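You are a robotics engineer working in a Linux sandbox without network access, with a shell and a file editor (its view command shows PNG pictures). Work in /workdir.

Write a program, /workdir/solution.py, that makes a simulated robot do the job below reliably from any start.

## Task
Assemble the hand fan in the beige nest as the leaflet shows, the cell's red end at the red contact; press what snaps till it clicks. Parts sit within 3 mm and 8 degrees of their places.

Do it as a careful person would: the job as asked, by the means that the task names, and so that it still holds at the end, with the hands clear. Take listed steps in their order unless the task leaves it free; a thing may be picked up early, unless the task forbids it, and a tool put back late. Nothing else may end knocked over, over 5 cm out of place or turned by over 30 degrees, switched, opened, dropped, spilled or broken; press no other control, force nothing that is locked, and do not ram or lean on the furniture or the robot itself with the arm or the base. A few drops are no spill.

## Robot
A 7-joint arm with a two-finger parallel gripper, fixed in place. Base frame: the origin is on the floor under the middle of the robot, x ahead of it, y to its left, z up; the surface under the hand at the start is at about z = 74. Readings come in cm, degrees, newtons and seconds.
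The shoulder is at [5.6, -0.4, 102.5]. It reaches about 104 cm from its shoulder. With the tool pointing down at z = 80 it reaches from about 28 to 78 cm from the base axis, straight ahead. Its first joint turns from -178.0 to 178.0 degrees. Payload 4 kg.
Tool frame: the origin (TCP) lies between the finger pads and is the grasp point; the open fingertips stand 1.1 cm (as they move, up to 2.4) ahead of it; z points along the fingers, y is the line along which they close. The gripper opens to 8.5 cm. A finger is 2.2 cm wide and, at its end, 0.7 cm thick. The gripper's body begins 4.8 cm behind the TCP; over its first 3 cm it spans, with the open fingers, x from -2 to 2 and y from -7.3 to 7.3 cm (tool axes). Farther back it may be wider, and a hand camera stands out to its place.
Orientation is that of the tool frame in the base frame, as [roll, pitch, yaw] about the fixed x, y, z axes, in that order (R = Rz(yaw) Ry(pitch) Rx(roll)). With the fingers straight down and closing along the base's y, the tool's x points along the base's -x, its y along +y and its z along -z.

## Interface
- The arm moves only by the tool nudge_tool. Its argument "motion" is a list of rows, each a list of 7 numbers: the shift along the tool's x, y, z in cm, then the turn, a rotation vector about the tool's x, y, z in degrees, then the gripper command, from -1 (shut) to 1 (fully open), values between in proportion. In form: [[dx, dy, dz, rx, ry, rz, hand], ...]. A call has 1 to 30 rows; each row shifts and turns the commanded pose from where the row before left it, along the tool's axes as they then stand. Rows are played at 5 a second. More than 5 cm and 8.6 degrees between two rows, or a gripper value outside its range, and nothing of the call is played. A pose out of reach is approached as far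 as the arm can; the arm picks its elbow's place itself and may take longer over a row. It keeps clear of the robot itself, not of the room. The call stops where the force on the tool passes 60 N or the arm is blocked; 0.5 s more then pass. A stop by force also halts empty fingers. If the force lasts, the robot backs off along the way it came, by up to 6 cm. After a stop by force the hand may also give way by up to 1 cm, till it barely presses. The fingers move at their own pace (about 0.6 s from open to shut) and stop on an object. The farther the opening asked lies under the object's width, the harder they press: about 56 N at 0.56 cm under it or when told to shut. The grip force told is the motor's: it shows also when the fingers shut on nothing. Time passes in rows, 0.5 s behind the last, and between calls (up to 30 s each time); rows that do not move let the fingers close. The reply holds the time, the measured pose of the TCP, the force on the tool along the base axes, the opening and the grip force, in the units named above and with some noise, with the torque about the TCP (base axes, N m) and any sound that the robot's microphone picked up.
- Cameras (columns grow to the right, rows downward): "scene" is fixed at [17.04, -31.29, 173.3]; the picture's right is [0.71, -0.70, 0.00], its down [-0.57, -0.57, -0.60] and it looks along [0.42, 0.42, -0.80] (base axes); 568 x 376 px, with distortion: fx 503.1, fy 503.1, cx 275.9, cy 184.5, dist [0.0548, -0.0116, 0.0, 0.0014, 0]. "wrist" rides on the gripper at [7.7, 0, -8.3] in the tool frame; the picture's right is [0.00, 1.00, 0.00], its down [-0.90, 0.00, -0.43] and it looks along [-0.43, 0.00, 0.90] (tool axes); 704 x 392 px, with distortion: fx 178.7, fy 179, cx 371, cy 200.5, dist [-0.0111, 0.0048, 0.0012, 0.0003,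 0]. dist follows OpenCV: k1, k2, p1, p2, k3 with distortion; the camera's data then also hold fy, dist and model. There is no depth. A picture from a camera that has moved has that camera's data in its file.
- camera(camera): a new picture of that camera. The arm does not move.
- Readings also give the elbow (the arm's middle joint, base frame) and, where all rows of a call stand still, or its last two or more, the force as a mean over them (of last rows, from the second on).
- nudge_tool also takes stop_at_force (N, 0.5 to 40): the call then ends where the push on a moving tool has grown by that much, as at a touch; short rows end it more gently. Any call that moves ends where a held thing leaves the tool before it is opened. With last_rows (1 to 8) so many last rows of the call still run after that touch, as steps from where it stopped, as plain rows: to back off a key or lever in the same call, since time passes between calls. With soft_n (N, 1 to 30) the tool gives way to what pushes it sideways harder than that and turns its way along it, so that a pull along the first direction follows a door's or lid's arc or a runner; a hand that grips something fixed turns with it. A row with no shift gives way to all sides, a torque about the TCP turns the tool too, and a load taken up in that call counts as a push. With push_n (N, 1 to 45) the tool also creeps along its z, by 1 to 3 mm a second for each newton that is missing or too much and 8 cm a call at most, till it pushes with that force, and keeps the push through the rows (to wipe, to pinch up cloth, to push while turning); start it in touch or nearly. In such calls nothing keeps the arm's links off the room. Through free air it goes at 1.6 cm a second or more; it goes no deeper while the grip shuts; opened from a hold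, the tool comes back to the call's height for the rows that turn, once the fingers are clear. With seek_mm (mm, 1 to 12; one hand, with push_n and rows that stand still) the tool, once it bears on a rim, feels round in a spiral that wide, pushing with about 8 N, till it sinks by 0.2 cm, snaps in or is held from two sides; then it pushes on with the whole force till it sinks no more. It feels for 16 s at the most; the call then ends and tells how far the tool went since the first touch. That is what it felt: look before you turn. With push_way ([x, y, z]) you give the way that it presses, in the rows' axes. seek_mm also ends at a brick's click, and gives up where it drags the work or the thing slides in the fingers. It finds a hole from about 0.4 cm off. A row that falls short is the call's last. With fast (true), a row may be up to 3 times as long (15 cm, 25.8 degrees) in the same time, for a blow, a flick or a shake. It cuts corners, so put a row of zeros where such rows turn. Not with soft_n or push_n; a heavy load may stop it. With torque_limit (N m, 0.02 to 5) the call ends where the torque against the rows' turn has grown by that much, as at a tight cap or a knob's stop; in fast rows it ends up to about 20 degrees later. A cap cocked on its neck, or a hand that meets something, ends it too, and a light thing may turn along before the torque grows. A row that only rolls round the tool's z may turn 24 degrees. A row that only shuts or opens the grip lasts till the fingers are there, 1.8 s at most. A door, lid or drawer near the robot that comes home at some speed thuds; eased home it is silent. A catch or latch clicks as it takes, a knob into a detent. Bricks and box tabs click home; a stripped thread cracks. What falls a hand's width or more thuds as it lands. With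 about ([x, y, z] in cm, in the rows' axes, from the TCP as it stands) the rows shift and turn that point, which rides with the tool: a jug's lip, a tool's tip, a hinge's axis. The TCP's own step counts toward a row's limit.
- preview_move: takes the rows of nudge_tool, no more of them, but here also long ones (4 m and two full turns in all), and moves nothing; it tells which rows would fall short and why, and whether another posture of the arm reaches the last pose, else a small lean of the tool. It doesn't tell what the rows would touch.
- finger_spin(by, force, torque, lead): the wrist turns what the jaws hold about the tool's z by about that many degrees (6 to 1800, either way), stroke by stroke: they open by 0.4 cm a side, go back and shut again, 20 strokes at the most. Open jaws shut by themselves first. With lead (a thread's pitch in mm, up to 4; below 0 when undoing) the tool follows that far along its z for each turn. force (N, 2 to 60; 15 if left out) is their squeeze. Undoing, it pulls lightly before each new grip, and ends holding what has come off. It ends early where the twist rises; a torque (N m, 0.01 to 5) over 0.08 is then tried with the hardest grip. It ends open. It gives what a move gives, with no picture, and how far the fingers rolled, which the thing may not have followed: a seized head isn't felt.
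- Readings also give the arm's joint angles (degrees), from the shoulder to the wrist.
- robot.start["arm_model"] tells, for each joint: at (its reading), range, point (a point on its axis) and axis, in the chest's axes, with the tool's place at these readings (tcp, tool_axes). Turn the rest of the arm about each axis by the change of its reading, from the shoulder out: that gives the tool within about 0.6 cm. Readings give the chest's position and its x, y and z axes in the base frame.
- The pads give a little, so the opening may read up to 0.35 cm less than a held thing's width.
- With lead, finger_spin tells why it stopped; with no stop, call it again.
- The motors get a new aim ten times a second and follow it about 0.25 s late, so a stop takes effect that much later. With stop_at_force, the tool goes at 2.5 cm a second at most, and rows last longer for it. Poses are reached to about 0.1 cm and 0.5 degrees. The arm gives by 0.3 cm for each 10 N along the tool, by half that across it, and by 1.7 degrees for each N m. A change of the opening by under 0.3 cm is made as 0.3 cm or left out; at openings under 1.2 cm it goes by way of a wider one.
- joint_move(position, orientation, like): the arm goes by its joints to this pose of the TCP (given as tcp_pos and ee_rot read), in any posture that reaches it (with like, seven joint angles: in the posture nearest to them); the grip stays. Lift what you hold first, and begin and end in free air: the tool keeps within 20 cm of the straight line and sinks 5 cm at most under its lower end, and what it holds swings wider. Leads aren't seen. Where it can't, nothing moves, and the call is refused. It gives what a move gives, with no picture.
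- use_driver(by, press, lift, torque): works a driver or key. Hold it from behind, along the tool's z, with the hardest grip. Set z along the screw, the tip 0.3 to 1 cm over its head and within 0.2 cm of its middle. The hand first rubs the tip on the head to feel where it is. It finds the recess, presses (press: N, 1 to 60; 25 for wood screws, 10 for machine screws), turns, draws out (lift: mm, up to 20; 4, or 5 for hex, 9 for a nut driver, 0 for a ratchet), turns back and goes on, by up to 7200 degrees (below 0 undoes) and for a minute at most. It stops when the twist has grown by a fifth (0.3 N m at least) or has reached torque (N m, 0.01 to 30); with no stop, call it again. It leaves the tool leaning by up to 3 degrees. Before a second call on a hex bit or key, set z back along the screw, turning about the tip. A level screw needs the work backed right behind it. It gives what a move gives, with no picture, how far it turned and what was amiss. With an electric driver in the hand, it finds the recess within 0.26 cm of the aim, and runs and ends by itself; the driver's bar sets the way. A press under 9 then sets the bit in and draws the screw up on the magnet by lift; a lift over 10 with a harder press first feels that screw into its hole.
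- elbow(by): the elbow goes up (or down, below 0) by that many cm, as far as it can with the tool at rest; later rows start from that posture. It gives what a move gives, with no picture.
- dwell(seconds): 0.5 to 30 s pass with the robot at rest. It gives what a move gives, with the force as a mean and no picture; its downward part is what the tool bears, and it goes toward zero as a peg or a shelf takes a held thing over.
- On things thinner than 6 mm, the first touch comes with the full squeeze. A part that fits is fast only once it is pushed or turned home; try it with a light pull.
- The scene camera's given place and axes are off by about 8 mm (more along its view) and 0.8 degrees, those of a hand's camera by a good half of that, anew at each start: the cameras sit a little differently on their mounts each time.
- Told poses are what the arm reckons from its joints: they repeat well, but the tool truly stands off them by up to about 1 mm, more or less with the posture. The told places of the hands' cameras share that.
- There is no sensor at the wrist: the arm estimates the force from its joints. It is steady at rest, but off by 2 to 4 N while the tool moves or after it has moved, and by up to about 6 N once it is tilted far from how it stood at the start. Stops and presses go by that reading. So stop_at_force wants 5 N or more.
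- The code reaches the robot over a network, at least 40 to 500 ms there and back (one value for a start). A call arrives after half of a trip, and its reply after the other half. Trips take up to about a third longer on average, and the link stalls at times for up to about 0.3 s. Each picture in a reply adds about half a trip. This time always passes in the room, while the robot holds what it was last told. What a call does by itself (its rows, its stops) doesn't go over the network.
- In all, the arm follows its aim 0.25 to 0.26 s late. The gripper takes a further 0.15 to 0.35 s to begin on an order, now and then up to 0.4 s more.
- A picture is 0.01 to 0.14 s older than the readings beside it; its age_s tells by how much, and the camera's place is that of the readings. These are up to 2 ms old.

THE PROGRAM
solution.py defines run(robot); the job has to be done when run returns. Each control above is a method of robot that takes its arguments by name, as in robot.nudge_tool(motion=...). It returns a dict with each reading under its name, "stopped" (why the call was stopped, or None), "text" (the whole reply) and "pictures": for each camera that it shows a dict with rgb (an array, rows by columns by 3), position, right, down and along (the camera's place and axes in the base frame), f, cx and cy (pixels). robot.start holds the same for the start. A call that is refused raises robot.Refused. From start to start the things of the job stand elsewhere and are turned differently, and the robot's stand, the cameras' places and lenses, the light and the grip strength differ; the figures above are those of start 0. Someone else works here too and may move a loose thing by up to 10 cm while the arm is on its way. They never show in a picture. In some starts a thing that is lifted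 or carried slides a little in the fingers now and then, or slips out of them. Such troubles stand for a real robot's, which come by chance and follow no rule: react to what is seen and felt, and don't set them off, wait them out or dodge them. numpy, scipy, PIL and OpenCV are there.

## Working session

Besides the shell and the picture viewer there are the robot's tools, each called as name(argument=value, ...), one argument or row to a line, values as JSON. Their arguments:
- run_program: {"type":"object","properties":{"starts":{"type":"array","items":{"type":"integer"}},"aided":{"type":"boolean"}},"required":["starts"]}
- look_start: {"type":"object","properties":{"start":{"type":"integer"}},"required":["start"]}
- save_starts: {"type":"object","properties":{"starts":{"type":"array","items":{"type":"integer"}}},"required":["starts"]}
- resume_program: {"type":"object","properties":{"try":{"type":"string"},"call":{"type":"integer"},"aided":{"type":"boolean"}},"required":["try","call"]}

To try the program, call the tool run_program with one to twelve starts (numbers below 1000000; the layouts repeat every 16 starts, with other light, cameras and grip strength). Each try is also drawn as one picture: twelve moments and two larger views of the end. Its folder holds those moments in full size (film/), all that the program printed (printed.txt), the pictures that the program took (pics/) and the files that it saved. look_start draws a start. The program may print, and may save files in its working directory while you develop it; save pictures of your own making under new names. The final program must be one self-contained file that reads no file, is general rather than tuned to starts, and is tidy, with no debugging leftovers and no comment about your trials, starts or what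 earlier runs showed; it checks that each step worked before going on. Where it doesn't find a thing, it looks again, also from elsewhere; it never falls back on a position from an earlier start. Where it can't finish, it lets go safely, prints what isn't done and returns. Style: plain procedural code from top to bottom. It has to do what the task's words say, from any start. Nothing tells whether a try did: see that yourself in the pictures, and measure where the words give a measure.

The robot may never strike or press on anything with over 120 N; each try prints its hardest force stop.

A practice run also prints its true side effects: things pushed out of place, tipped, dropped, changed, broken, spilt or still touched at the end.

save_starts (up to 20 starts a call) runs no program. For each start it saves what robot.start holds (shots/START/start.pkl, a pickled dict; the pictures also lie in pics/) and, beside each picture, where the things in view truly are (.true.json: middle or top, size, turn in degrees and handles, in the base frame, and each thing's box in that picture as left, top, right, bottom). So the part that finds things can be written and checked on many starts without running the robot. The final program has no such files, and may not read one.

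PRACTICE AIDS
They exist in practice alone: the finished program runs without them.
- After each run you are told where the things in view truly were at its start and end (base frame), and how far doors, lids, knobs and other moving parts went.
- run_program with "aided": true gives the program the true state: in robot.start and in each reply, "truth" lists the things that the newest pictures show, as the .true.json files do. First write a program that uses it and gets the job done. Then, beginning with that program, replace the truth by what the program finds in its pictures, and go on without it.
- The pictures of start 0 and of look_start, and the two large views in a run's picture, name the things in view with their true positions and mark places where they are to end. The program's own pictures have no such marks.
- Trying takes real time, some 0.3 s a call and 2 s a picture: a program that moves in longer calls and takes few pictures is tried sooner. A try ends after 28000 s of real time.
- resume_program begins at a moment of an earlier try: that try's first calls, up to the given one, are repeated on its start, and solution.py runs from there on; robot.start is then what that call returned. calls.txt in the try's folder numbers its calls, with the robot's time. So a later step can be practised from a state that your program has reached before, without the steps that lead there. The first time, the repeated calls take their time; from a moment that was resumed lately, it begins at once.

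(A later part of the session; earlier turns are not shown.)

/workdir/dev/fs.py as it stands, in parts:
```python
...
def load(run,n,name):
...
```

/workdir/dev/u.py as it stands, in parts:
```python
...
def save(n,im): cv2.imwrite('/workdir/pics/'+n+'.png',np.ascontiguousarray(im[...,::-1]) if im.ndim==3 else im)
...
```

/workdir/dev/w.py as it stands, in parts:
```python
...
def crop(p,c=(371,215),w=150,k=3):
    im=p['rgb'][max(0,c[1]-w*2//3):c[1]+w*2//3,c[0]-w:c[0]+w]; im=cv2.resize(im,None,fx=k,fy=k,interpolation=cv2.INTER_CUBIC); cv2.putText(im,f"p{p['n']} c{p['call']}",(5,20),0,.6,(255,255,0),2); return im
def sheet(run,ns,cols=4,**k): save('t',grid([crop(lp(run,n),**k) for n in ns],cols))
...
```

```bash
cd /workdir && awk '$2>540 && $2<800' runs/044_start140/calls.txt | cut -c1-110 | awk '{printf "%s %s %s | ", $1,$2,substr($4,1,6)}'; echo; ls runs/044_start140/pics | sed -n 1,10p; ls runs/044_start140/film
```

```text
275 541.5 nudge_ | 276 543.4 nudge_ | 277 543.6 camera | 278 547.4 nudge_ | 279 547.7 camera | 280 551.2 nudge_ | 281 552.9 nudge_ | 282 554.1 nudge_ | 283 558.0 nudge_ | 284 558.1 camera | 285 560.4 nudge_ | 286 562.5 nudge_ | 287 564.7 nudge_ | 288 564.9 camera | 289 567.1 nudge_ | 290 570.2 nudge_ | 291 570.4 camera | 292 572.8 nudge_ | 293 573.0 camera | 294 575.4 nudge_ | 295 575.6 camera | 296 580.9 nudge_ | 297 581.1 camera | 298 583.4 nudge_ | 299 583.6 camera | 300 585.9 nudge_ | 301 586.2 camera | 302 594.3 nudge_ | 303 596.5 nudge_ | 304 598.2 nudge_ | 305 598.4 camera | 306 602.5 nudge_ | 307 604.2 elbow | 308 604.4 camera | 309 607.8 nudge_ | 310 609.5 nudge_ | 311 610.6 nudge_ | 312 615.0 nudge_ | 313 615.2 camera | 314 620.0 nudge_ | 315 620.3 camera | 316 626.7 nudge_ | 317 627.0 camera | 318 633.4 nudge_ | 319 635.5 nudge_ | 320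 638.0 nudge_ | 321 638.2 camera | 322 642.3 nudge_ | 323 642.5 camera | 324 646.0 nudge_ | 325 647.7 nudge_ | 326 648.8 nudge_ | 327 652.8 nudge_ | 328 654.3 elbow | 329 654.5 camera | 330 656.7 nudge_ | 331 658.8 nudge_ | 332 661.2 nudge_ | 333 661.4 camera | 334 665.7 nudge_ | 335 665.9 camera | 336 667.2 nudge_ | 337 669.3 nudge_ | 338 671.0 nudge_ | 339 672.2 nudge_ | 340 673.7 nudge_ | 341 675.4 nudge_ | 342 676.5 nudge_ | 343 678.7 nudge_ | 344 680.7 nudge_ | 345 681.8 nudge_ | 346 684.0 nudge_ | 347 684.2 camera | 348 689.3 nudge_ | 349 689.5 camera | 350 691.7 nudge_ | 351 693.8 nudge_ | 352 696.0 nudge_ | 353 696.2 camera | 354 699.6 nudge_ | 355 701.2 elbow | 356 701.4 camera | 357 704.8 nudge_ | 358 706.5 nudge_ | 359 707.6 nudge_ | 360 711.3 nudge_ | 361 711.6 camera | 362 716.4 nudge_ | 363 716.6 camera | 364 723.0 nudge_ | 365 723.2 camera | 366 729.6 nudge_ | 367 731.7 nudge_ | 368 733.9 nudge_ | 369 734.1 camera | 370 736.0 nudge_ | 371 740.3 nudge_ | 372 740.5 camera | 373 742.7 nudge_ | 374 742.9 camera | 375 745.2 nudge_ | 376 745.4 camera | 377 750.5 nudge_ | 378 750.7 camera | 379 752.9 nudge_ | 380 753.1 camera | 381 755.4 nudge_ | 382 755.6 camera | 383 764.2 nudge_ | 384 766.3 nudge_ | 385 768.0 nudge_ | 386 768.2 camera | 387 772.4 nudge_ | 388 776.5 elbow | 389 776.7 camera | 390 780.2 nudge_ | 391 781.9 nudge_ | 392 783.0 nudge_ | 393 787.5 nudge_ | 394 789.9 elbow | 395 790.1 camera | 396 794.8 nudge_ | 397 795.0 camera | 
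000_scene.json
000_scene.png
000_wrist.json
000_wrist.png
004_wrist.json
004_wrist.png
006_wrist.json
006_wrist.png
008_wrist.json
008_wrist.png
00_0s.png
01_131s.png
02_322s.png
03_782s.png
04_1194s.png
05_1821s.png
06_2923s.png
07_3595s.png
08_4425s.png
09_5438s.png
10_6683s.png
11_8120s.png
```

```bash
cd /workdir && cat src/d_arm.py src/g_work.py; ls runs/044_start140/pics | grep png | sort -n | awk -F_ '$1>270 && $1<400' | tr '\n' ' '; cat runs/044_start140/pics/336_wrist.json | head -c 600
```

```text
# ---------------------------------------------------------------- the arm

def note(reply):
    """Keep the newest readings."""
    now["reply"], now["width"] = reply, reply["gripper_width"]
    now["tool"] = pose(np.array(reply["tcp_pos"]) + now["bias"])
    now["tool"][:3, :3] = Rotation.from_euler("xyz", reply["ee_rot"], degrees=True).as_matrix()
    if any(row.startswith("heard") and ("snap" in row or "click" in row) for row in reply.get("text", "").splitlines()):
        now["clicked"] = True
    if now["held"] and ("left the tool" in str(reply["stopped"]) or now["width"] < now["held"]["width"] - 0.4):
        now["last seen"][now["held"]["name"]] = now["tool"][:3, 3] + 2 * now["tool"][:3, 2]
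        now["held"] = None
    return reply


def hand(point, yaw, lean=(0, 0)):
    """A tool pose: fingers down, camera towards yaw, then the fingers leaning towards x and y."""
    return pose(point, (lean[1], -lean[0], 0)) @ flat(0, 0, 0, yaw) @ pose(turn=(180, 0, 0))


def yaw_and_lean(tool):
    lean = np.degrees(np.arccos(np.clip(-tool[2, 2], -1, 1))) * unit(tool[:2, 2])
    return heading((pose(turn=(-lean[1], lean[0], 0)) @ tool)[:3, 0]), lean


def bearing(point):
    return heading(point[:2] - SHOULDER[:2])


def tip_length(width):
    """How far the fingertips stand ahead of the TCP at an opening."""
    return 2.4 - 1.35 * (max(width, 0) / 8.5) ** 2.2


def play(way, rest=1, **options):
    """Move the tool along poses, the first of which is where it stands."""
    grip = float(np.clip(now["opening"] / 4.25 - 1, -1, 1))
    steps = [inverse(before) @ after for before, after in zip(way, way[1:])] + [np.eye(4)] * rest
    rows = [[*map(float, step[:3, 3]), *map(float, turn_of(step)), grip] for step in steps]
    for first in range(0, len(rows), 30):
        behind = first and norm(now["tool"][:3, 3] - way[first][:3, 3]) + norm(turn_of(inverse(now["tool"]) @ way[first])) / 5 > 1.5
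        if behind or note(now["robot"].nudge_tool(motion=rows[first:first + 30], **options))["stopped"]:
            break
    return now["reply"]


def route(targets, stride=4.5):
    """Poses in short steps from the tool through the targets; the wrist never winds up."""
    joints = now["reply"]["joint angles"]
    yaw, lean = yaw_and_lean(now["tool"])
    wound = joints[0] + joints[6]
    here = np.r_[now["tool"][:3, 3], wound + wrap(yaw - wound), lean]
    way = [now["tool"]]
    for target in targets:
        yaw, lean = yaw_and_lean(target)
        ahead = bearing(target[:3, 3])
        there = np.r_[target[:3, 3], ahead + wrap(yaw - ahead), lean]
        count = int(np.ceil(max(norm(there[:3] - here[:3]) / stride, norm(there[3:] - here[3:]) / 7.5, 1)))
        way += [hand(point[:3], point[3], point[4:]) for point in np.linspace(here, there, count + 1)[1:]]
        here = there
    return way


def move(*targets):
    """Go through the targets in free air; tells whether the tool arrived."""
    reply = play(route(targets))
    return not reply["stopped"] and norm(now["tool"][:3, 3] - targets[-1][:3, 3]) < 1


def set_opening(opening):
    now["opening"] = opening
    play([], rest=3)


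def raise_elbow():
    if abs(now["reply"]["joint angles"][2]) > 30:
        note(now["robot"].elbow(by=20))


def finger_mask(picture):
    """Where the picture shows the room and not the hand."""
    rows, columns = picture["image"].shape[:2]
    covered = np.zeros((rows, columns), np.uint8)
    half, tip = picture["width"] / 2, tip_length(picture["width"])
    pad = [(1.1, half + y, tip + z) for y, z in ((0, -0.1), (0.7, -0.1), (1.3, -1.9), (1.5, -3.8), (0, -3.8))]
    links = [(1.6, half - 0.2, tip - 4), (1.5, half + 3.1, tip - 3.9), (1.6, 6.5, -7.5), (2, 0, -7.5)]
    palm = [(2, -4.5, -5), (2, 4.5, -5), (4, -4.5, -8), (4, 4.5, -8)]
    for corners in (pad, links, palm):
        for side in (-1, 1):
            points = np.vstack([np.multiply(corners, (face, side, 1)) for face in (-1, 1)])
            pixels = project(picture, apply(picture["tool"], points))
            cv2.fillConvexPoly(covered, cv2.convexHull(np.round(pixels[pixels[:, 0] > -999]).astype(np.int32)), 1)
    clear = 1 - cv2.dilate(covered, np.ones((3, 3), np.uint8))
    return cv2.erode(clear, np.ones((3, 3), np.uint8), borderValue=0)


def told_pose(shot):
    told = pose(shot["position"])
    told[:3, :3] = Rotation.from_matrix(np.stack([shot["right"], shot["down"], shot["along"]], axis=1)).as_matrix()
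    return told


def place_picture(picture):
    """Give a picture its true pose, by what is known of the camera's mount."""
    picture["pose"] = picture["told"] @ now["correction"]
    picture["tool"] = picture["told"] @ inverse(now["mount"])
    picture["clear"] = finger_mask(picture)
    return picture


def snap():
    shot = now["robot"].camera(camera="wrist")["pictures"]["wrist"]
    picture = {key: shot[key] for key in ("f", "fy", "cx", "cy", "dist")}
    picture.update(told=told_pose(shot), width=now["width"], reading=pose(-now["bias"]) @ now["tool"],
                   image=cv2.GaussianBlur(shot["rgb"].astype(np.float32), (0, 0), 0.6))
    return place_picture(picture)


def wake(robot):
    now.clear()
    now.update(robot=robot, bias=np.zeros(3), correction=np.eye(4), opening=8.5, screens=[], things={},
               loose=list(PARTS), fitted={}, fixtures=[], built=[], missed=[], held=None, clicked=False, gauge=0.0)
    now["last seen"] = {}
    note(robot.start)
    now["mount"] = inverse(now["tool"]) @ told_pose(robot.start["pictures"]["wrist"])


# ---------------------------------------------------------------- looking round

STATIONS = [(38, 38, 20), (38, 60, 25), (30, 72, 35), (0, 60, 25), (-38, 64, 28), (-38, 38, 20), (0, 36, 15)]
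MORE_STATIONS = [(-60, 50, 20), (-20, 50, 20), (-25, 70, 35), (18, 48, 20), (55, 44, 30)]
NEST_VIEWS = [(0, 0, 30, 17), (0, 0, -5, 17), (13, 0, 0, 18), (-13, 0, 0, 18), (-10, 90, 0, 17), (10, 90, 0, 17),
              (0, 80, 10, 24), (0, 140, 0, 20), (0, -80, 10, 24), (0, -140, 0, 20)]  # along the nest, yaw, lean, distance


def camera_over(point, yaw, lean, distance, aside=0.2, across=0.0):
    """The tool's pose from which the camera sees a point at that distance, a little above the picture's middle."""
    tool = hand((0, 0, 0), yaw, lean * direction(yaw)[:2])
    camera = tool @ now["mount"]
    return pose(point - apply(camera, distance * unit(np.array([across, -aside, 1])))) @ tool


def station_pose(angle, radius, lean):
    """The tool's pose high above the table, at a bearing and a distance from the shoulder."""
    point = SHOULDER + radius * direction(angle)
    return hand((*point[:2], TABLE + 19), angle, lean * direction(angle)[:2])


def pictures_from(views):
    pictures = []
    for view in views:
        move(view)
        if contorted():
            unwind()
            move(view)
        raise_elbow()
        pictures.append(snap())
    return pictures


def table_colour(pictures):
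    """The colour of most of the surface before the robot."""
    points = np.array([(x, y, TABLE) for x, y in mesh(range(36, 70, 2), range(-40, 41, 2))])
    return np.median(np.vstack([sample(picture["image"], project(picture, points))[in_view(picture, points)] for picture in pictures]), axis=0)


def best_sighting(thing, pictures, middle, span):
    found = [seen for picture in pictures for seen in sightings(thing, picture, middle, span)]
    return max(found, key=lambda seen: seen["quality"], default={"quality": 0})


def find_nest(pictures):
    """Find the nest and calibrate the camera on it; gives the pictures taken for that, or None."""
    seen = best_sighting(NEST, pictures, (55, 5), 30)
    if seen["quality"] < 0.05:
        return None
    now["nest"] = seen["place"]
    for _ in range(2):
        views = pictures_from(camera_over(apply(now["nest"], (along, 0, PLATE)), *view) for along, *view in NEST_VIEWS)
        if calibrate(views):
            note(now["reply"])
            return views
    return None


def table_edge(pictures, way):
    """The point where the table ends, going one way from the nest."""
    middle = now["nest"][:3, 3] - (5, 0, 0)
    points = middle + np.arange(0, 90, 0.5)[:, None, None] * way + np.arange(-22, 23)[:, None] * np.cross(UP, way)
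    values, seen = np.array([agreement(picture, points, 0) for picture in pictures]).swapaxes(0, 1)
    table = np.sum((values > 0.1) * seen, axis=(0, 2)) > 0.25 * seen.sum(axis=(0, 2))
    ends = [k for k in range(len(table)) if k > 40 and not table[k:k + 6].any()]
    return middle + 0.5 * min(ends, default=len(table)) * way


def leaflet_body():
    """The room that the leaflet and its stand take up, with a margin."""
    return joined([(LEAFLET["shape"], now["leaflet"])])["solids"][0] + (0, 0, 0, 1.0)


def survey():
    """Find the leaflet, the nest and the parts; tells whether the work can begin."""
    pictures, views = [], None
    for stations in (STATIONS[::1 if now["tool"][1, 3] > 0 else -1], MORE_STATIONS):
        pictures += pictures_from(station_pose(*station) for station in stations)
        now["table colour"] = table_colour(pictures)
        leaflet = best_sighting(LEAFLET, pictures, (80, 5), 30)
        log("leaflet", leaflet["quality"])
        if leaflet["quality"] > 0.03:
            now["leaflet"] = leaflet["place"]
            now["screens"] = [leaflet_body()]
            views = find_nest(pictures)
        if views:
            break
    else:
        return False
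    for picture in pictures + views:
        place_picture(picture)
    shares = [fit(NEST["shape"], now["nest"] @ flat(0, 0, 0, turn), views, (0.01, 0.01, 0, 0, 0, 0), (1.2,))[1] for turn in (0, 180)]
    now["nest"] = now["nest"] @ flat(0, 0, 0, 180 * np.argmax(shares))
    now["housing"] = now["nest"] @ HOUSING_IN_NEST
    now["leaflet"] = fit(LEAFLET["shape"], now["leaflet"], pictures + views, (1, 1, 0, 0, 0, 2), (6, 4, 3, 2))[0]
    left, near, right = (table_edge(pictures + views, direction(angle)) for angle in (90, 180, 270))
    now["table"] = np.array([(0, 1, 0, left[1]), (-1, 0, 0, -near[0]), (0, -1, 0, -right[1])])
    now["screens"] = [leaflet_body(), np.array([(0, -1, 0, -left[1]), (0, 0, 1, 300)])]
    blocks = [model(block(rectangle(length + 0.4, width + 0.4, x, y), 0, PLATE + 1.3)) for x, y, length, width in NEST_BLOCKS]
    now["fixtures"] = now["screens"] + [bulk(body, now["nest"]) for body in [NEST_PLATE] + blocks]
    for picture in pictures + views[:2]:
        update(picture)
    log("survey", True, shares, now["table"][:, 3], now["nest"][:3, 3], heading(now["nest"][:3, 0]), {k: round(v["quality"], 2) for k, v in now["things"].items()})
    return True
271_wrist.png 273_wrist.png 278_wrist.png 280_wrist.png 295_wrist.png 297_wrist.png 301_wrist.png 304_wrist.png 309_wrist.png 311_wrist.png 313_wrist.png 318_wrist.png 320_wrist.png 325_wrist.png 329_wrist.png 333_wrist.png 335_wrist.png 337_wrist.png 339_wrist.png 341_wrist.png 343_wrist.png 347_wrist.png 351_wrist.png 356_wrist.png 358_wrist.png 360_wrist.png 365_wrist.png 367_wrist.png 373_wrist.png 377_wrist.png 379_wrist.png 392_wrist.png 394_wrist.png 398_wrist.png cat: runs/044_start140/pics/336_wrist.json: No such file or directory
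```

```bash
cd /workdir && cat > dev/sheet.py <<'E'
import sys,glob,os,re
from PIL import Image, ImageDraw
run,a,b=sys.argv[1],int(sys.argv[2]),int(sys.argv[3])
calls=[l.split() for l in open(f'runs/{run}/calls.txt')]
cams=[(int(c[0]),c[1]) for c in calls if c[3]=='camera']
pics=sorted((p for p in glob.glob(f'runs/{run}/pics/*_wrist.png')),key=lambda p:int(os.path.basename(p).split('_')[0]))[1:]
print(len(cams),len(pics))
sel=[(c,p) for c,p in zip(cams,pics) if a<=c[0]<=b]
n=4;W,H=400,260
im=Image.new('RGB',(n*W,H*((len(sel)+n-1)//n)))
for k,(c,p) in enumerate(sel):
    t=Image.open(p).crop((151,70,591,356)).resize((W,H),Image.LANCZOS);ImageDraw.Draw(t).text((3,3),f'{c[0]} {c[1]}s {os.path.basename(p)}',fill='yellow');im.paste(t,(k%n*W,k//n*H))
im.save('pics/sheet.png')
E
python3 dev/sheet.py 044_start140 236 300; awk '$1>225 && $1<280' runs/044_start140/calls.txt | awk '{printf "%s %s %s | ", $1,$2,substr($4,1,6)}'
```

```text
1789 1789
226 416.7 camera | 227 418.9 nudge_ | 228 419.2 camera | 229 421.5 nudge_ | 230 421.8 camera | 231 436.9 nudge_ | 232 437.1 camera | 233 439.3 nudge_ | 234 439.5 camera | 235 441.8 nudge_ | 236 442.0 camera | 237 458.8 nudge_ | 238 460.9 nudge_ | 239 462.9 nudge_ | 240 463.1 camera | 241 468.5 nudge_ | 242 468.9 camera | 243 470.1 nudge_ | 244 472.7 nudge_ | 245 474.4 nudge_ | 246 475.5 nudge_ | 247 477.1 nudge_ | 248 478.8 nudge_ | 249 479.9 nudge_ | 250 481.9 nudge_ | 251 483.9 nudge_ | 252 485.8 nudge_ | 253 486.9 nudge_ | 254 488.0 nudge_ | 255 490.1 nudge_ | 256 490.3 camera | 257 498.7 nudge_ | 258 498.9 camera | 259 503.7 nudge_ | 260 505.9 nudge_ | 261 507.7 nudge_ | 262 507.9 camera | 263 513.6 nudge_ | 264 513.8 camera | 265 517.3 nudge_ | 266 519.0 nudge_ | 267 520.2 nudge_ | 268 524.0 nudge_ | 269 524.2 camera | 270 529.0 nudge_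 | 271 529.2 camera | 272 535.6 nudge_ | 273 535.8 camera | 274 539.4 nudge_ | 275 541.5 nudge_ | 276 543.4 nudge_ | 277 543.6 camera | 278 547.4 nudge_ | 279 547.7 camera | 
```

View /workdir/pics/sheet.png

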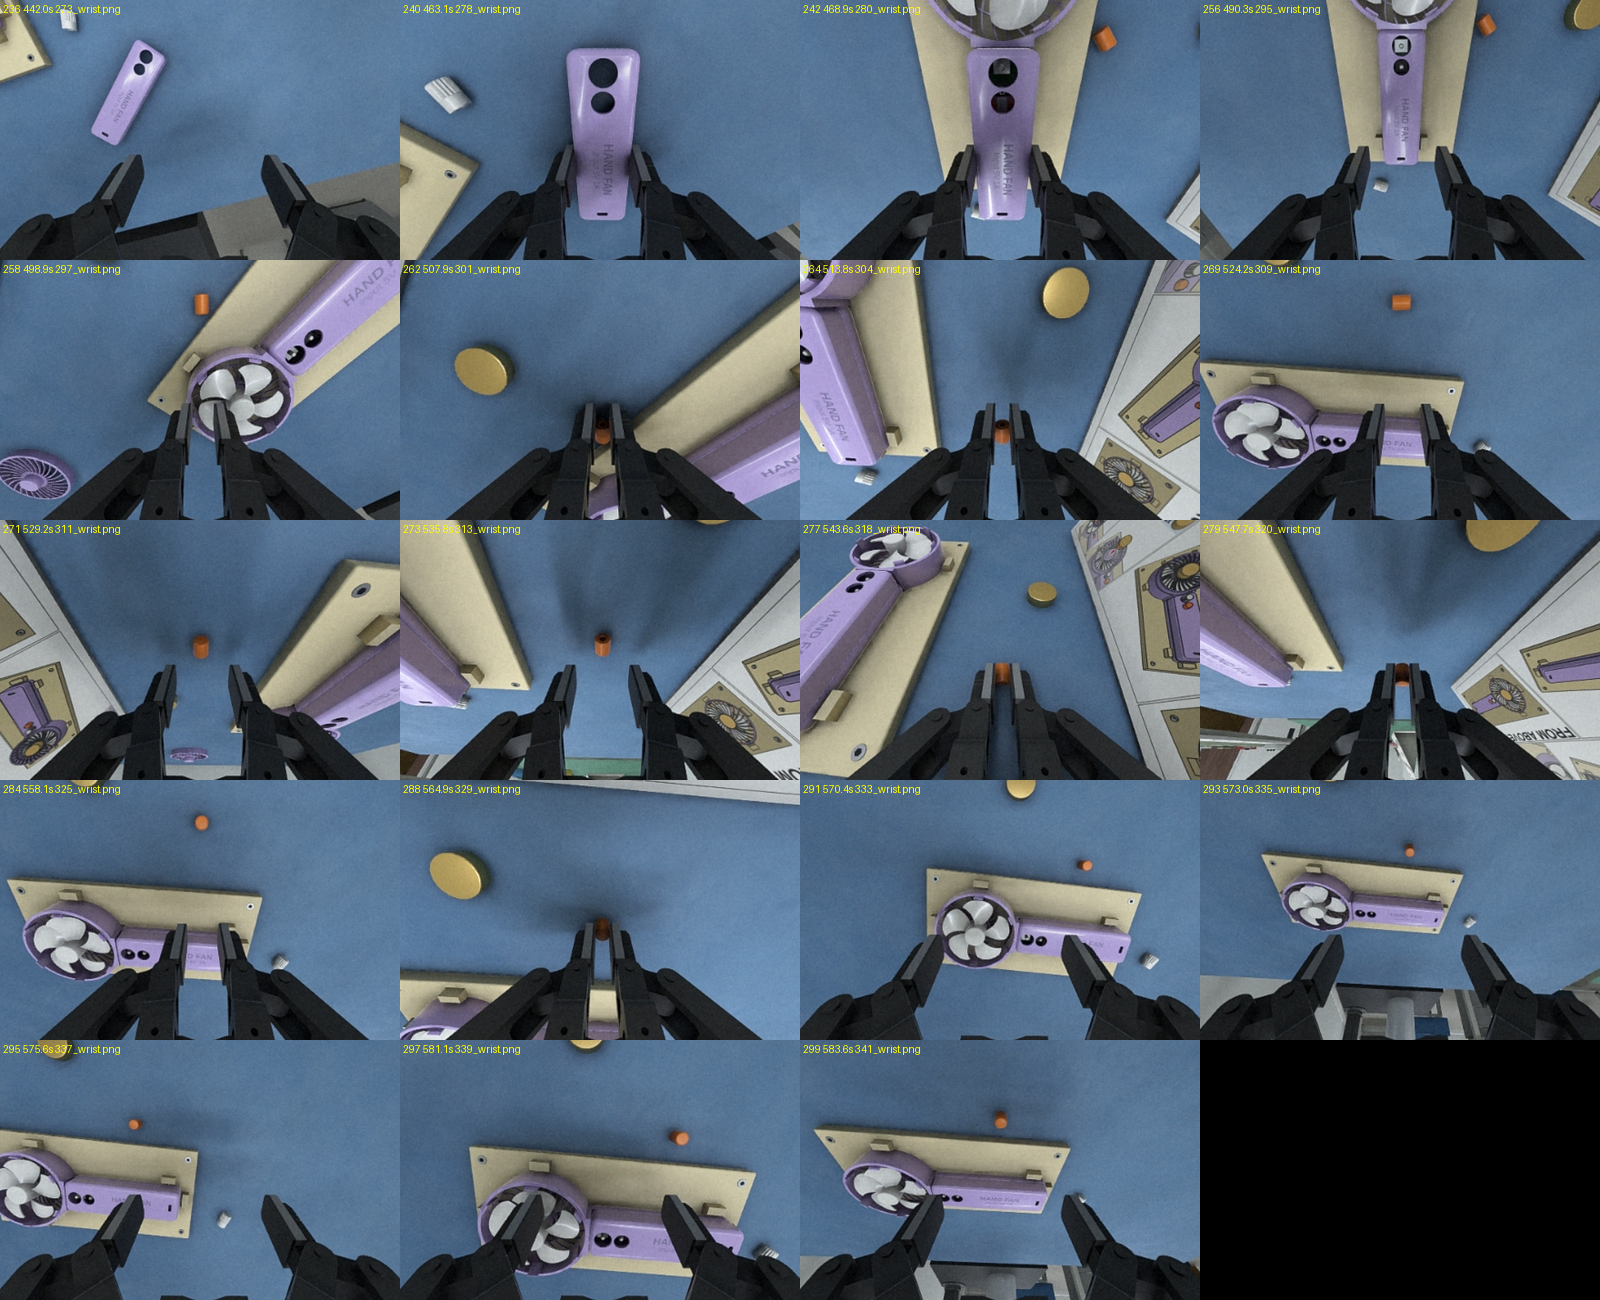

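```bash
cd /workdir && python3 dev/sheet.py 044_start140 344 390
```

```text
1789 1789
```

View /workdir/pics/sheet.png

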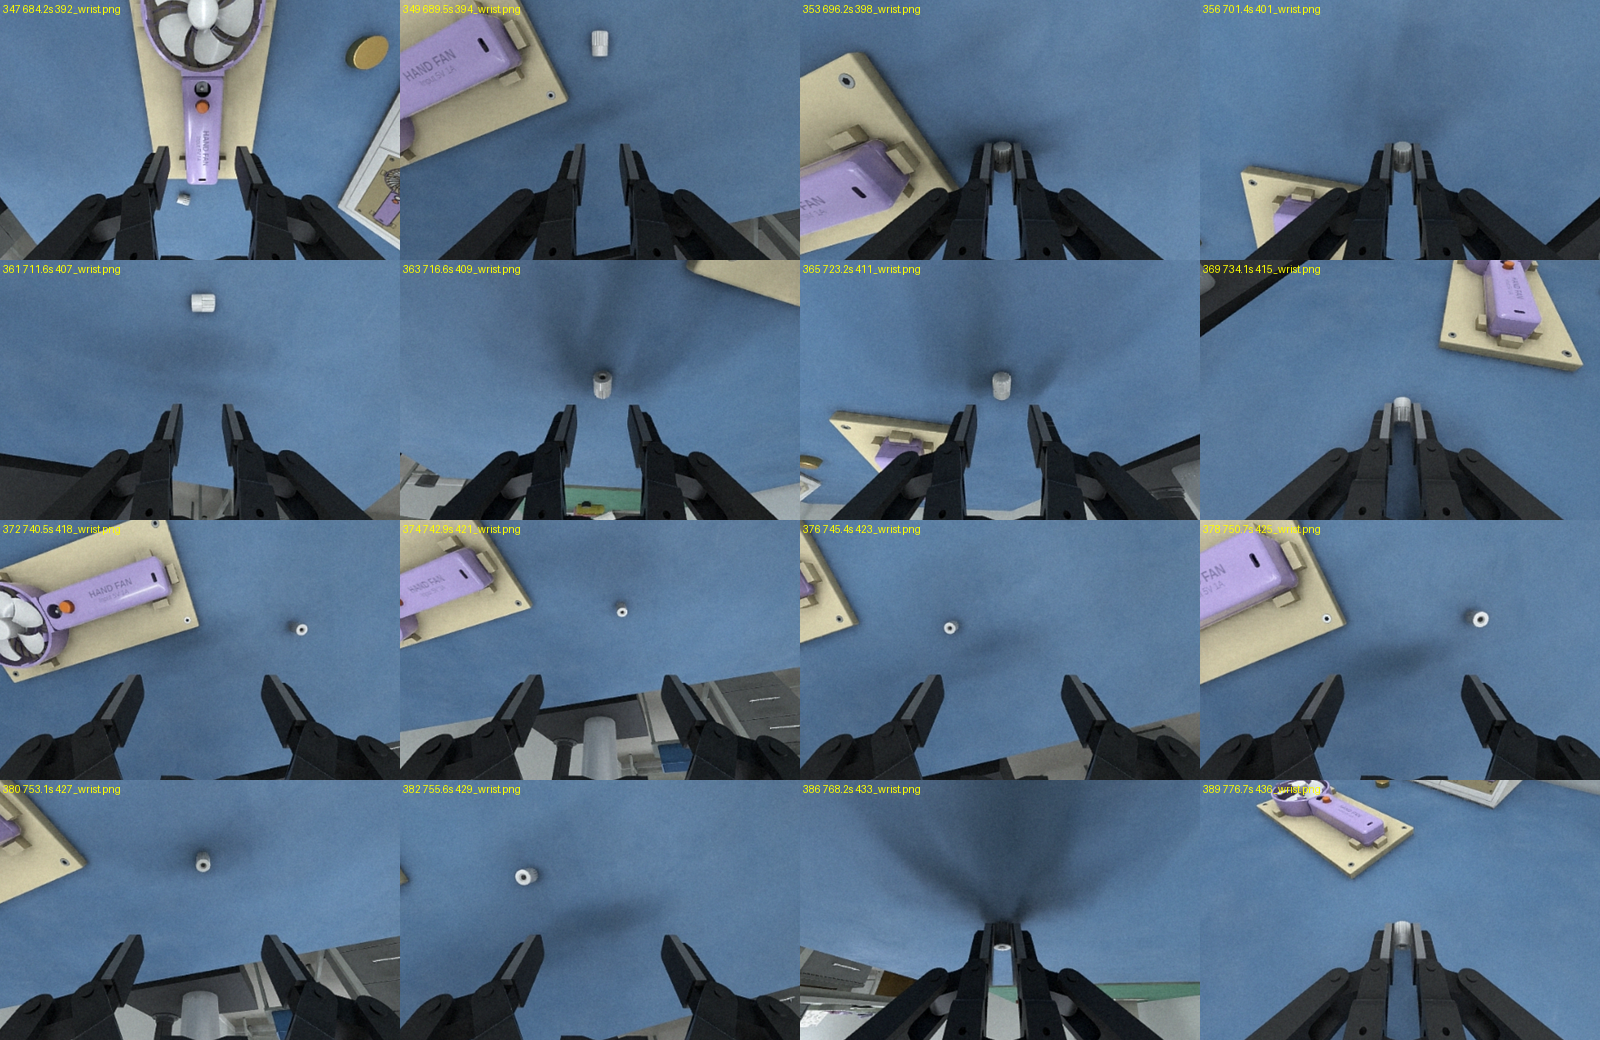

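```bash
cd /workdir && python3 dev/sheet.py 044_start140 388 432; python3 - <<'E'
import json,glob,os
for n in range(430,480):
    f=f'/workdir/runs/044_start140/pics/{n}_wrist.json'
    if os.path.exists(f):
        d=json.load(open(f));print(n,[round(x,1) for x in d['position']],[round(x,2) for x in d['along']])
E
awk '$1>385 && $1<432' runs/044_start140/calls.txt | awk '{printf "%s %s %s | ", $1,$2,substr($4,1,6)}'
```

```text
1789 1789
433 [45.5, -2.8, 80.7] [-0.17, -0.8, -0.58]
436 [40.0, -17.4, 90.6] [0.43, 0.36, -0.83]
443 [44.1, -14.0, 91.0] [-0.28, 0.33, -0.9]
445 [51.1, -7.7, 83.9] [-0.54, -0.46, -0.7]
447 [36.6, -20.1, 83.9] [0.54, 0.46, -0.71]
451 [48.1, -10.3, 87.2] [-0.43, -0.37, -0.82]
453 [57.0, -14.7, 84.1] [-0.79, 0.22, -0.57]
459 [44.9, -11.3, 92.0] [-0.41, 0.12, -0.9]
463 [52.4, -13.6, 86.0] [-0.42, 0.12, -0.9]
466 [46.2, 13.9, 95.8] [-0.27, -0.03, -0.96]
468 [54.8, 5.3, 95.6] [-0.65, -0.07, -0.76]
470 [48.4, -4.7, 95.9] [-0.27, -0.03, -0.96]
472 [46.5, 8.9, 90.7] [-0.27, -0.01, -0.96]
474 [52.6, 2.1, 90.5] [-0.65, -0.03, -0.76]
476 [47.1, -5.2, 90.8] [-0.27, -0.01, -0.96]
386 768.2 camera | 387 772.4 nudge_ | 388 776.5 elbow | 389 776.7 camera | 390 780.2 nudge_ | 391 781.9 nudge_ | 392 783.0 nudge_ | 393 787.5 nudge_ | 394 789.9 elbow | 395 790.1 camera | 396 794.8 nudge_ | 397 795.0 camera | 398 801.5 nudge_ | 399 801.7 camera | 400 805.4 nudge_ | 401 807.5 nudge_ | 402 809.2 nudge_ | 403 809.4 camera | 404 814.5 nudge_ | 405 814.6 camera | 406 818.1 nudge_ | 407 819.8 nudge_ | 408 821.0 nudge_ | 409 823.2 nudge_ | 410 823.4 camera | 411 825.6 nudge_ | 412 827.6 nudge_ | 413 829.3 nudge_ | 414 829.5 camera | 415 832.8 nudge_ | 416 836.4 nudge_ | 417 836.6 camera | 418 838.8 nudge_ | 419 839.0 camera | 420 841.2 nudge_ | 421 841.4 camera | 422 848.7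 nudge_ | 423 848.9 camera | 424 851.1 nudge_ | 425 851.4 camera | 426 853.6 nudge_ | 427 853.9 camera | 428 863.8 nudge_ | 429 865.9 nudge_ | 430 867.8 nudge_ | 431 868.0 camera | 
```

View /workdir/pics/sheet.png

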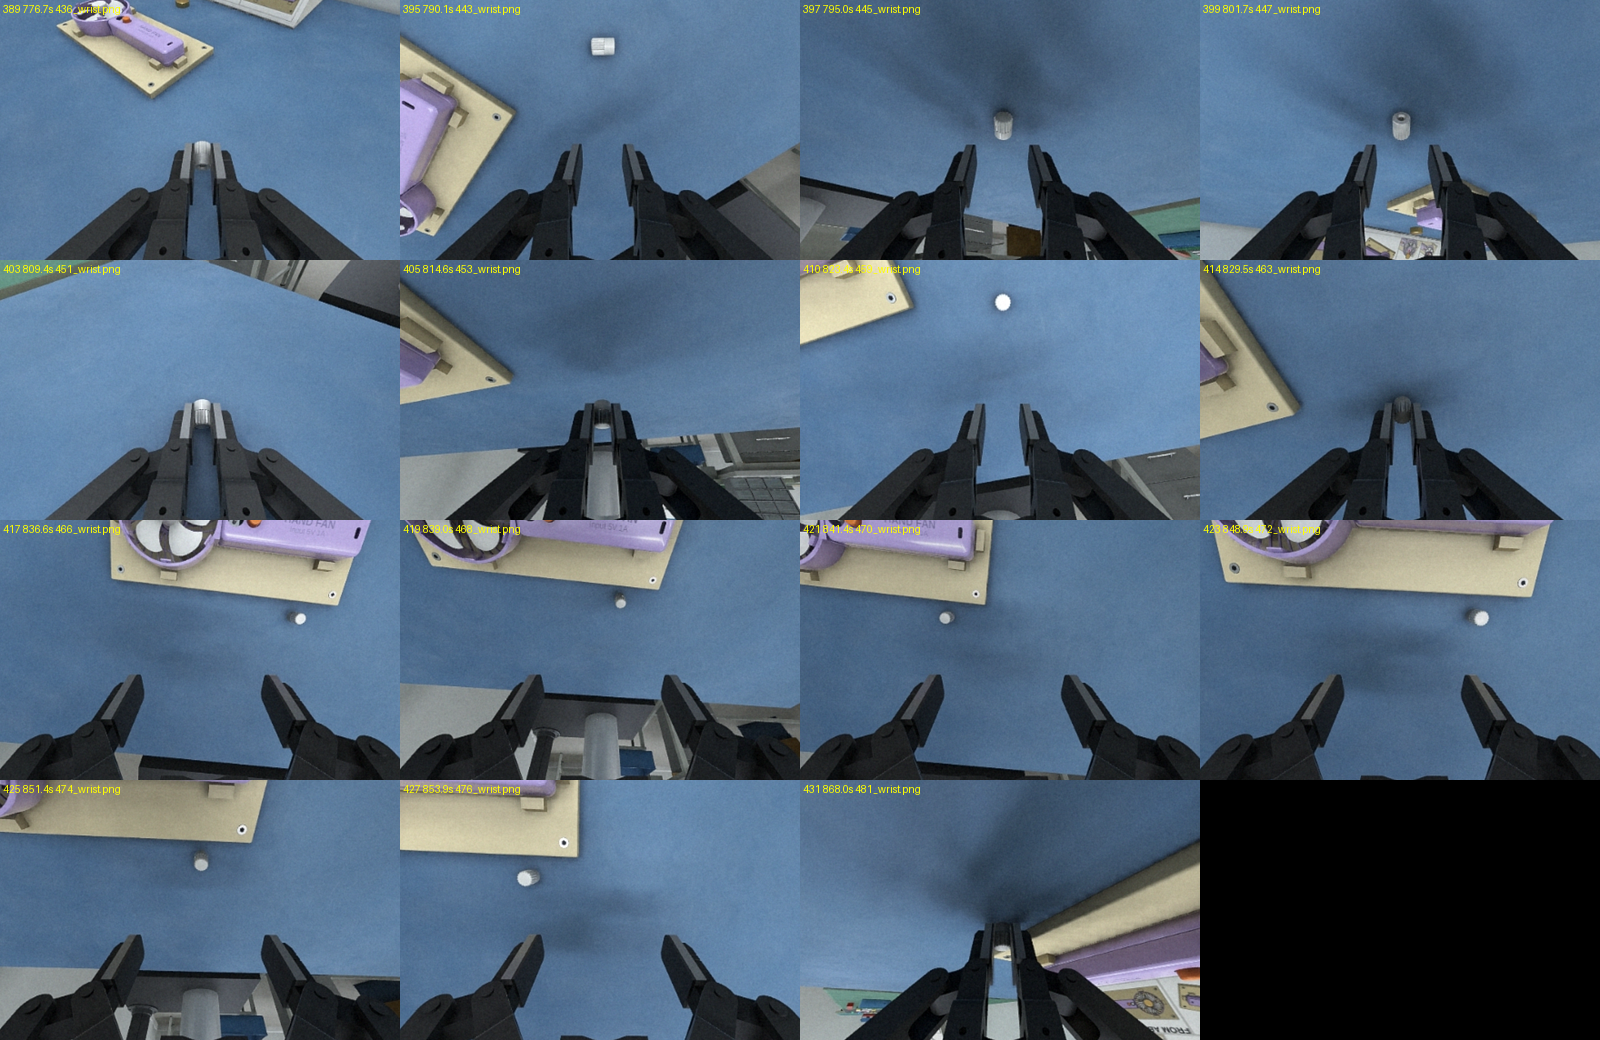

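```bash
cd /workdir && python3 dev/sheet.py 044_start140 432 476; python3 - <<'E'
import json,glob,os
for n in range(481,530):
    f=f'/workdir/runs/044_start140/pics/{n}_wrist.json'
    if os.path.exists(f):
        d=json.load(open(f));print(n,[round(x,1) for x in d['position']],[round(x,2) for x in d['along']])
E
awk '$1>430 && $1<476' runs/044_start140/calls.txt | awk '{printf "%s %s %s | ", $1,$2,substr($4,1,6)}'
```

```text
1789 1789
481 [37.6, 11.6, 80.7] [0.48, -0.65, -0.59]
485 [47.0, 5.4, 95.9] [-0.27, 0.02, -0.96]
487 [53.7, -4.8, 95.6] [-0.65, 0.07, -0.76]
489 [45.1, -13.3, 95.9] [-0.27, 0.02, -0.96]
491 [52.9, 17.7, 95.8] [-0.26, -0.06, -0.96]
493 [60.0, 11.9, 95.6] [-0.63, -0.13, -0.76]
495 [56.0, 3.9, 95.8] [-0.27, -0.06, -0.96]
497 [69.1, 0.1, 103.9] [-0.01, -0.0, -1.0]
499 [46.9, 0.0, 103.0] [-0.18, 0.0, -0.98]
501 [55.4, 16.2, 103.5] [-0.1, -0.03, -0.99]
503 [78.5, -3.9, 92.5] [-0.27, 0.01, -0.96]
506 [79.0, 6.0, 92.2] [-0.27, -0.02, -0.96]
508 [56.7, -18.6, 103.5] [-0.1, 0.03, -0.99]
510 [78.7, -9.9, 92.5] [-0.27, 0.04, -0.96]
512 [78.7, 11.8, 92.6] [-0.26, -0.04, -0.96]
514 [79.4, 3.6, 92.3] [-0.27, -0.02, -0.96]
516 [69.5, 36.7, 104.3] [0.14, 0.08, -0.99]
518 [70.4, -30.2, 104.4] [0.15, -0.07, -0.99]
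520 [39.0, 26.1, 103.4] [-0.08, -0.06, -1.0]
522 [55.7, 39.0, 103.8] [-0.01, -0.01, -1.0]
524 [78.5, 32.4, 92.5] [-0.25, -0.11, -0.96]
526 [58.3, -41.2, 103.8] [0.04, -0.03, -1.0]
528 [39.0, -26.1, 103.6] [-0.08, 0.06, -1.0]
431 868.0 camera | 432 873.6 nudge_ | 433 876.6 nudge_ | 434 877.6 elbow | 435 877.8 camera | 436 880.0 nudge_ | 437 880.2 camera | 438 882.5 nudge_ | 439 882.6 camera | 440 889.7 nudge_ | 441 889.9 camera | 442 892.1 nudge_ | 443 892.3 camera | 444 894.5 nudge_ | 445 894.7 camera | 446 901.3 nudge_ | 447 901.5 camera | 448 904.8 nudge_ | 449 905.0 camera | 450 907.6 nudge_ | 451 907.8 camera | 452 911.4 nudge_ | 453 911.6 camera | 454 913.9 nudge_ | 455 914.1 camera | 456 917.6 nudge_ | 457 917.8 camera | 458 921.1 nudge_ | 459 921.3 camera | 460 924.8 nudge_ | 461 925.0 camera | 462 927.2 nudge_ | 463 927.5 camera | 464 931.4 nudge_ | 465 931.7 camera | 466 937.5 nudge_ | 467 937.6 camera | 468 943.2 nudge_ | 469 943.5 camera | 470 946.8 nudge_ | 471 947.0 camera | 472 950.3 nudge_ | 473 950.5 camera | 474 955.9 nudge_ | 475 956.1 camera | 
```

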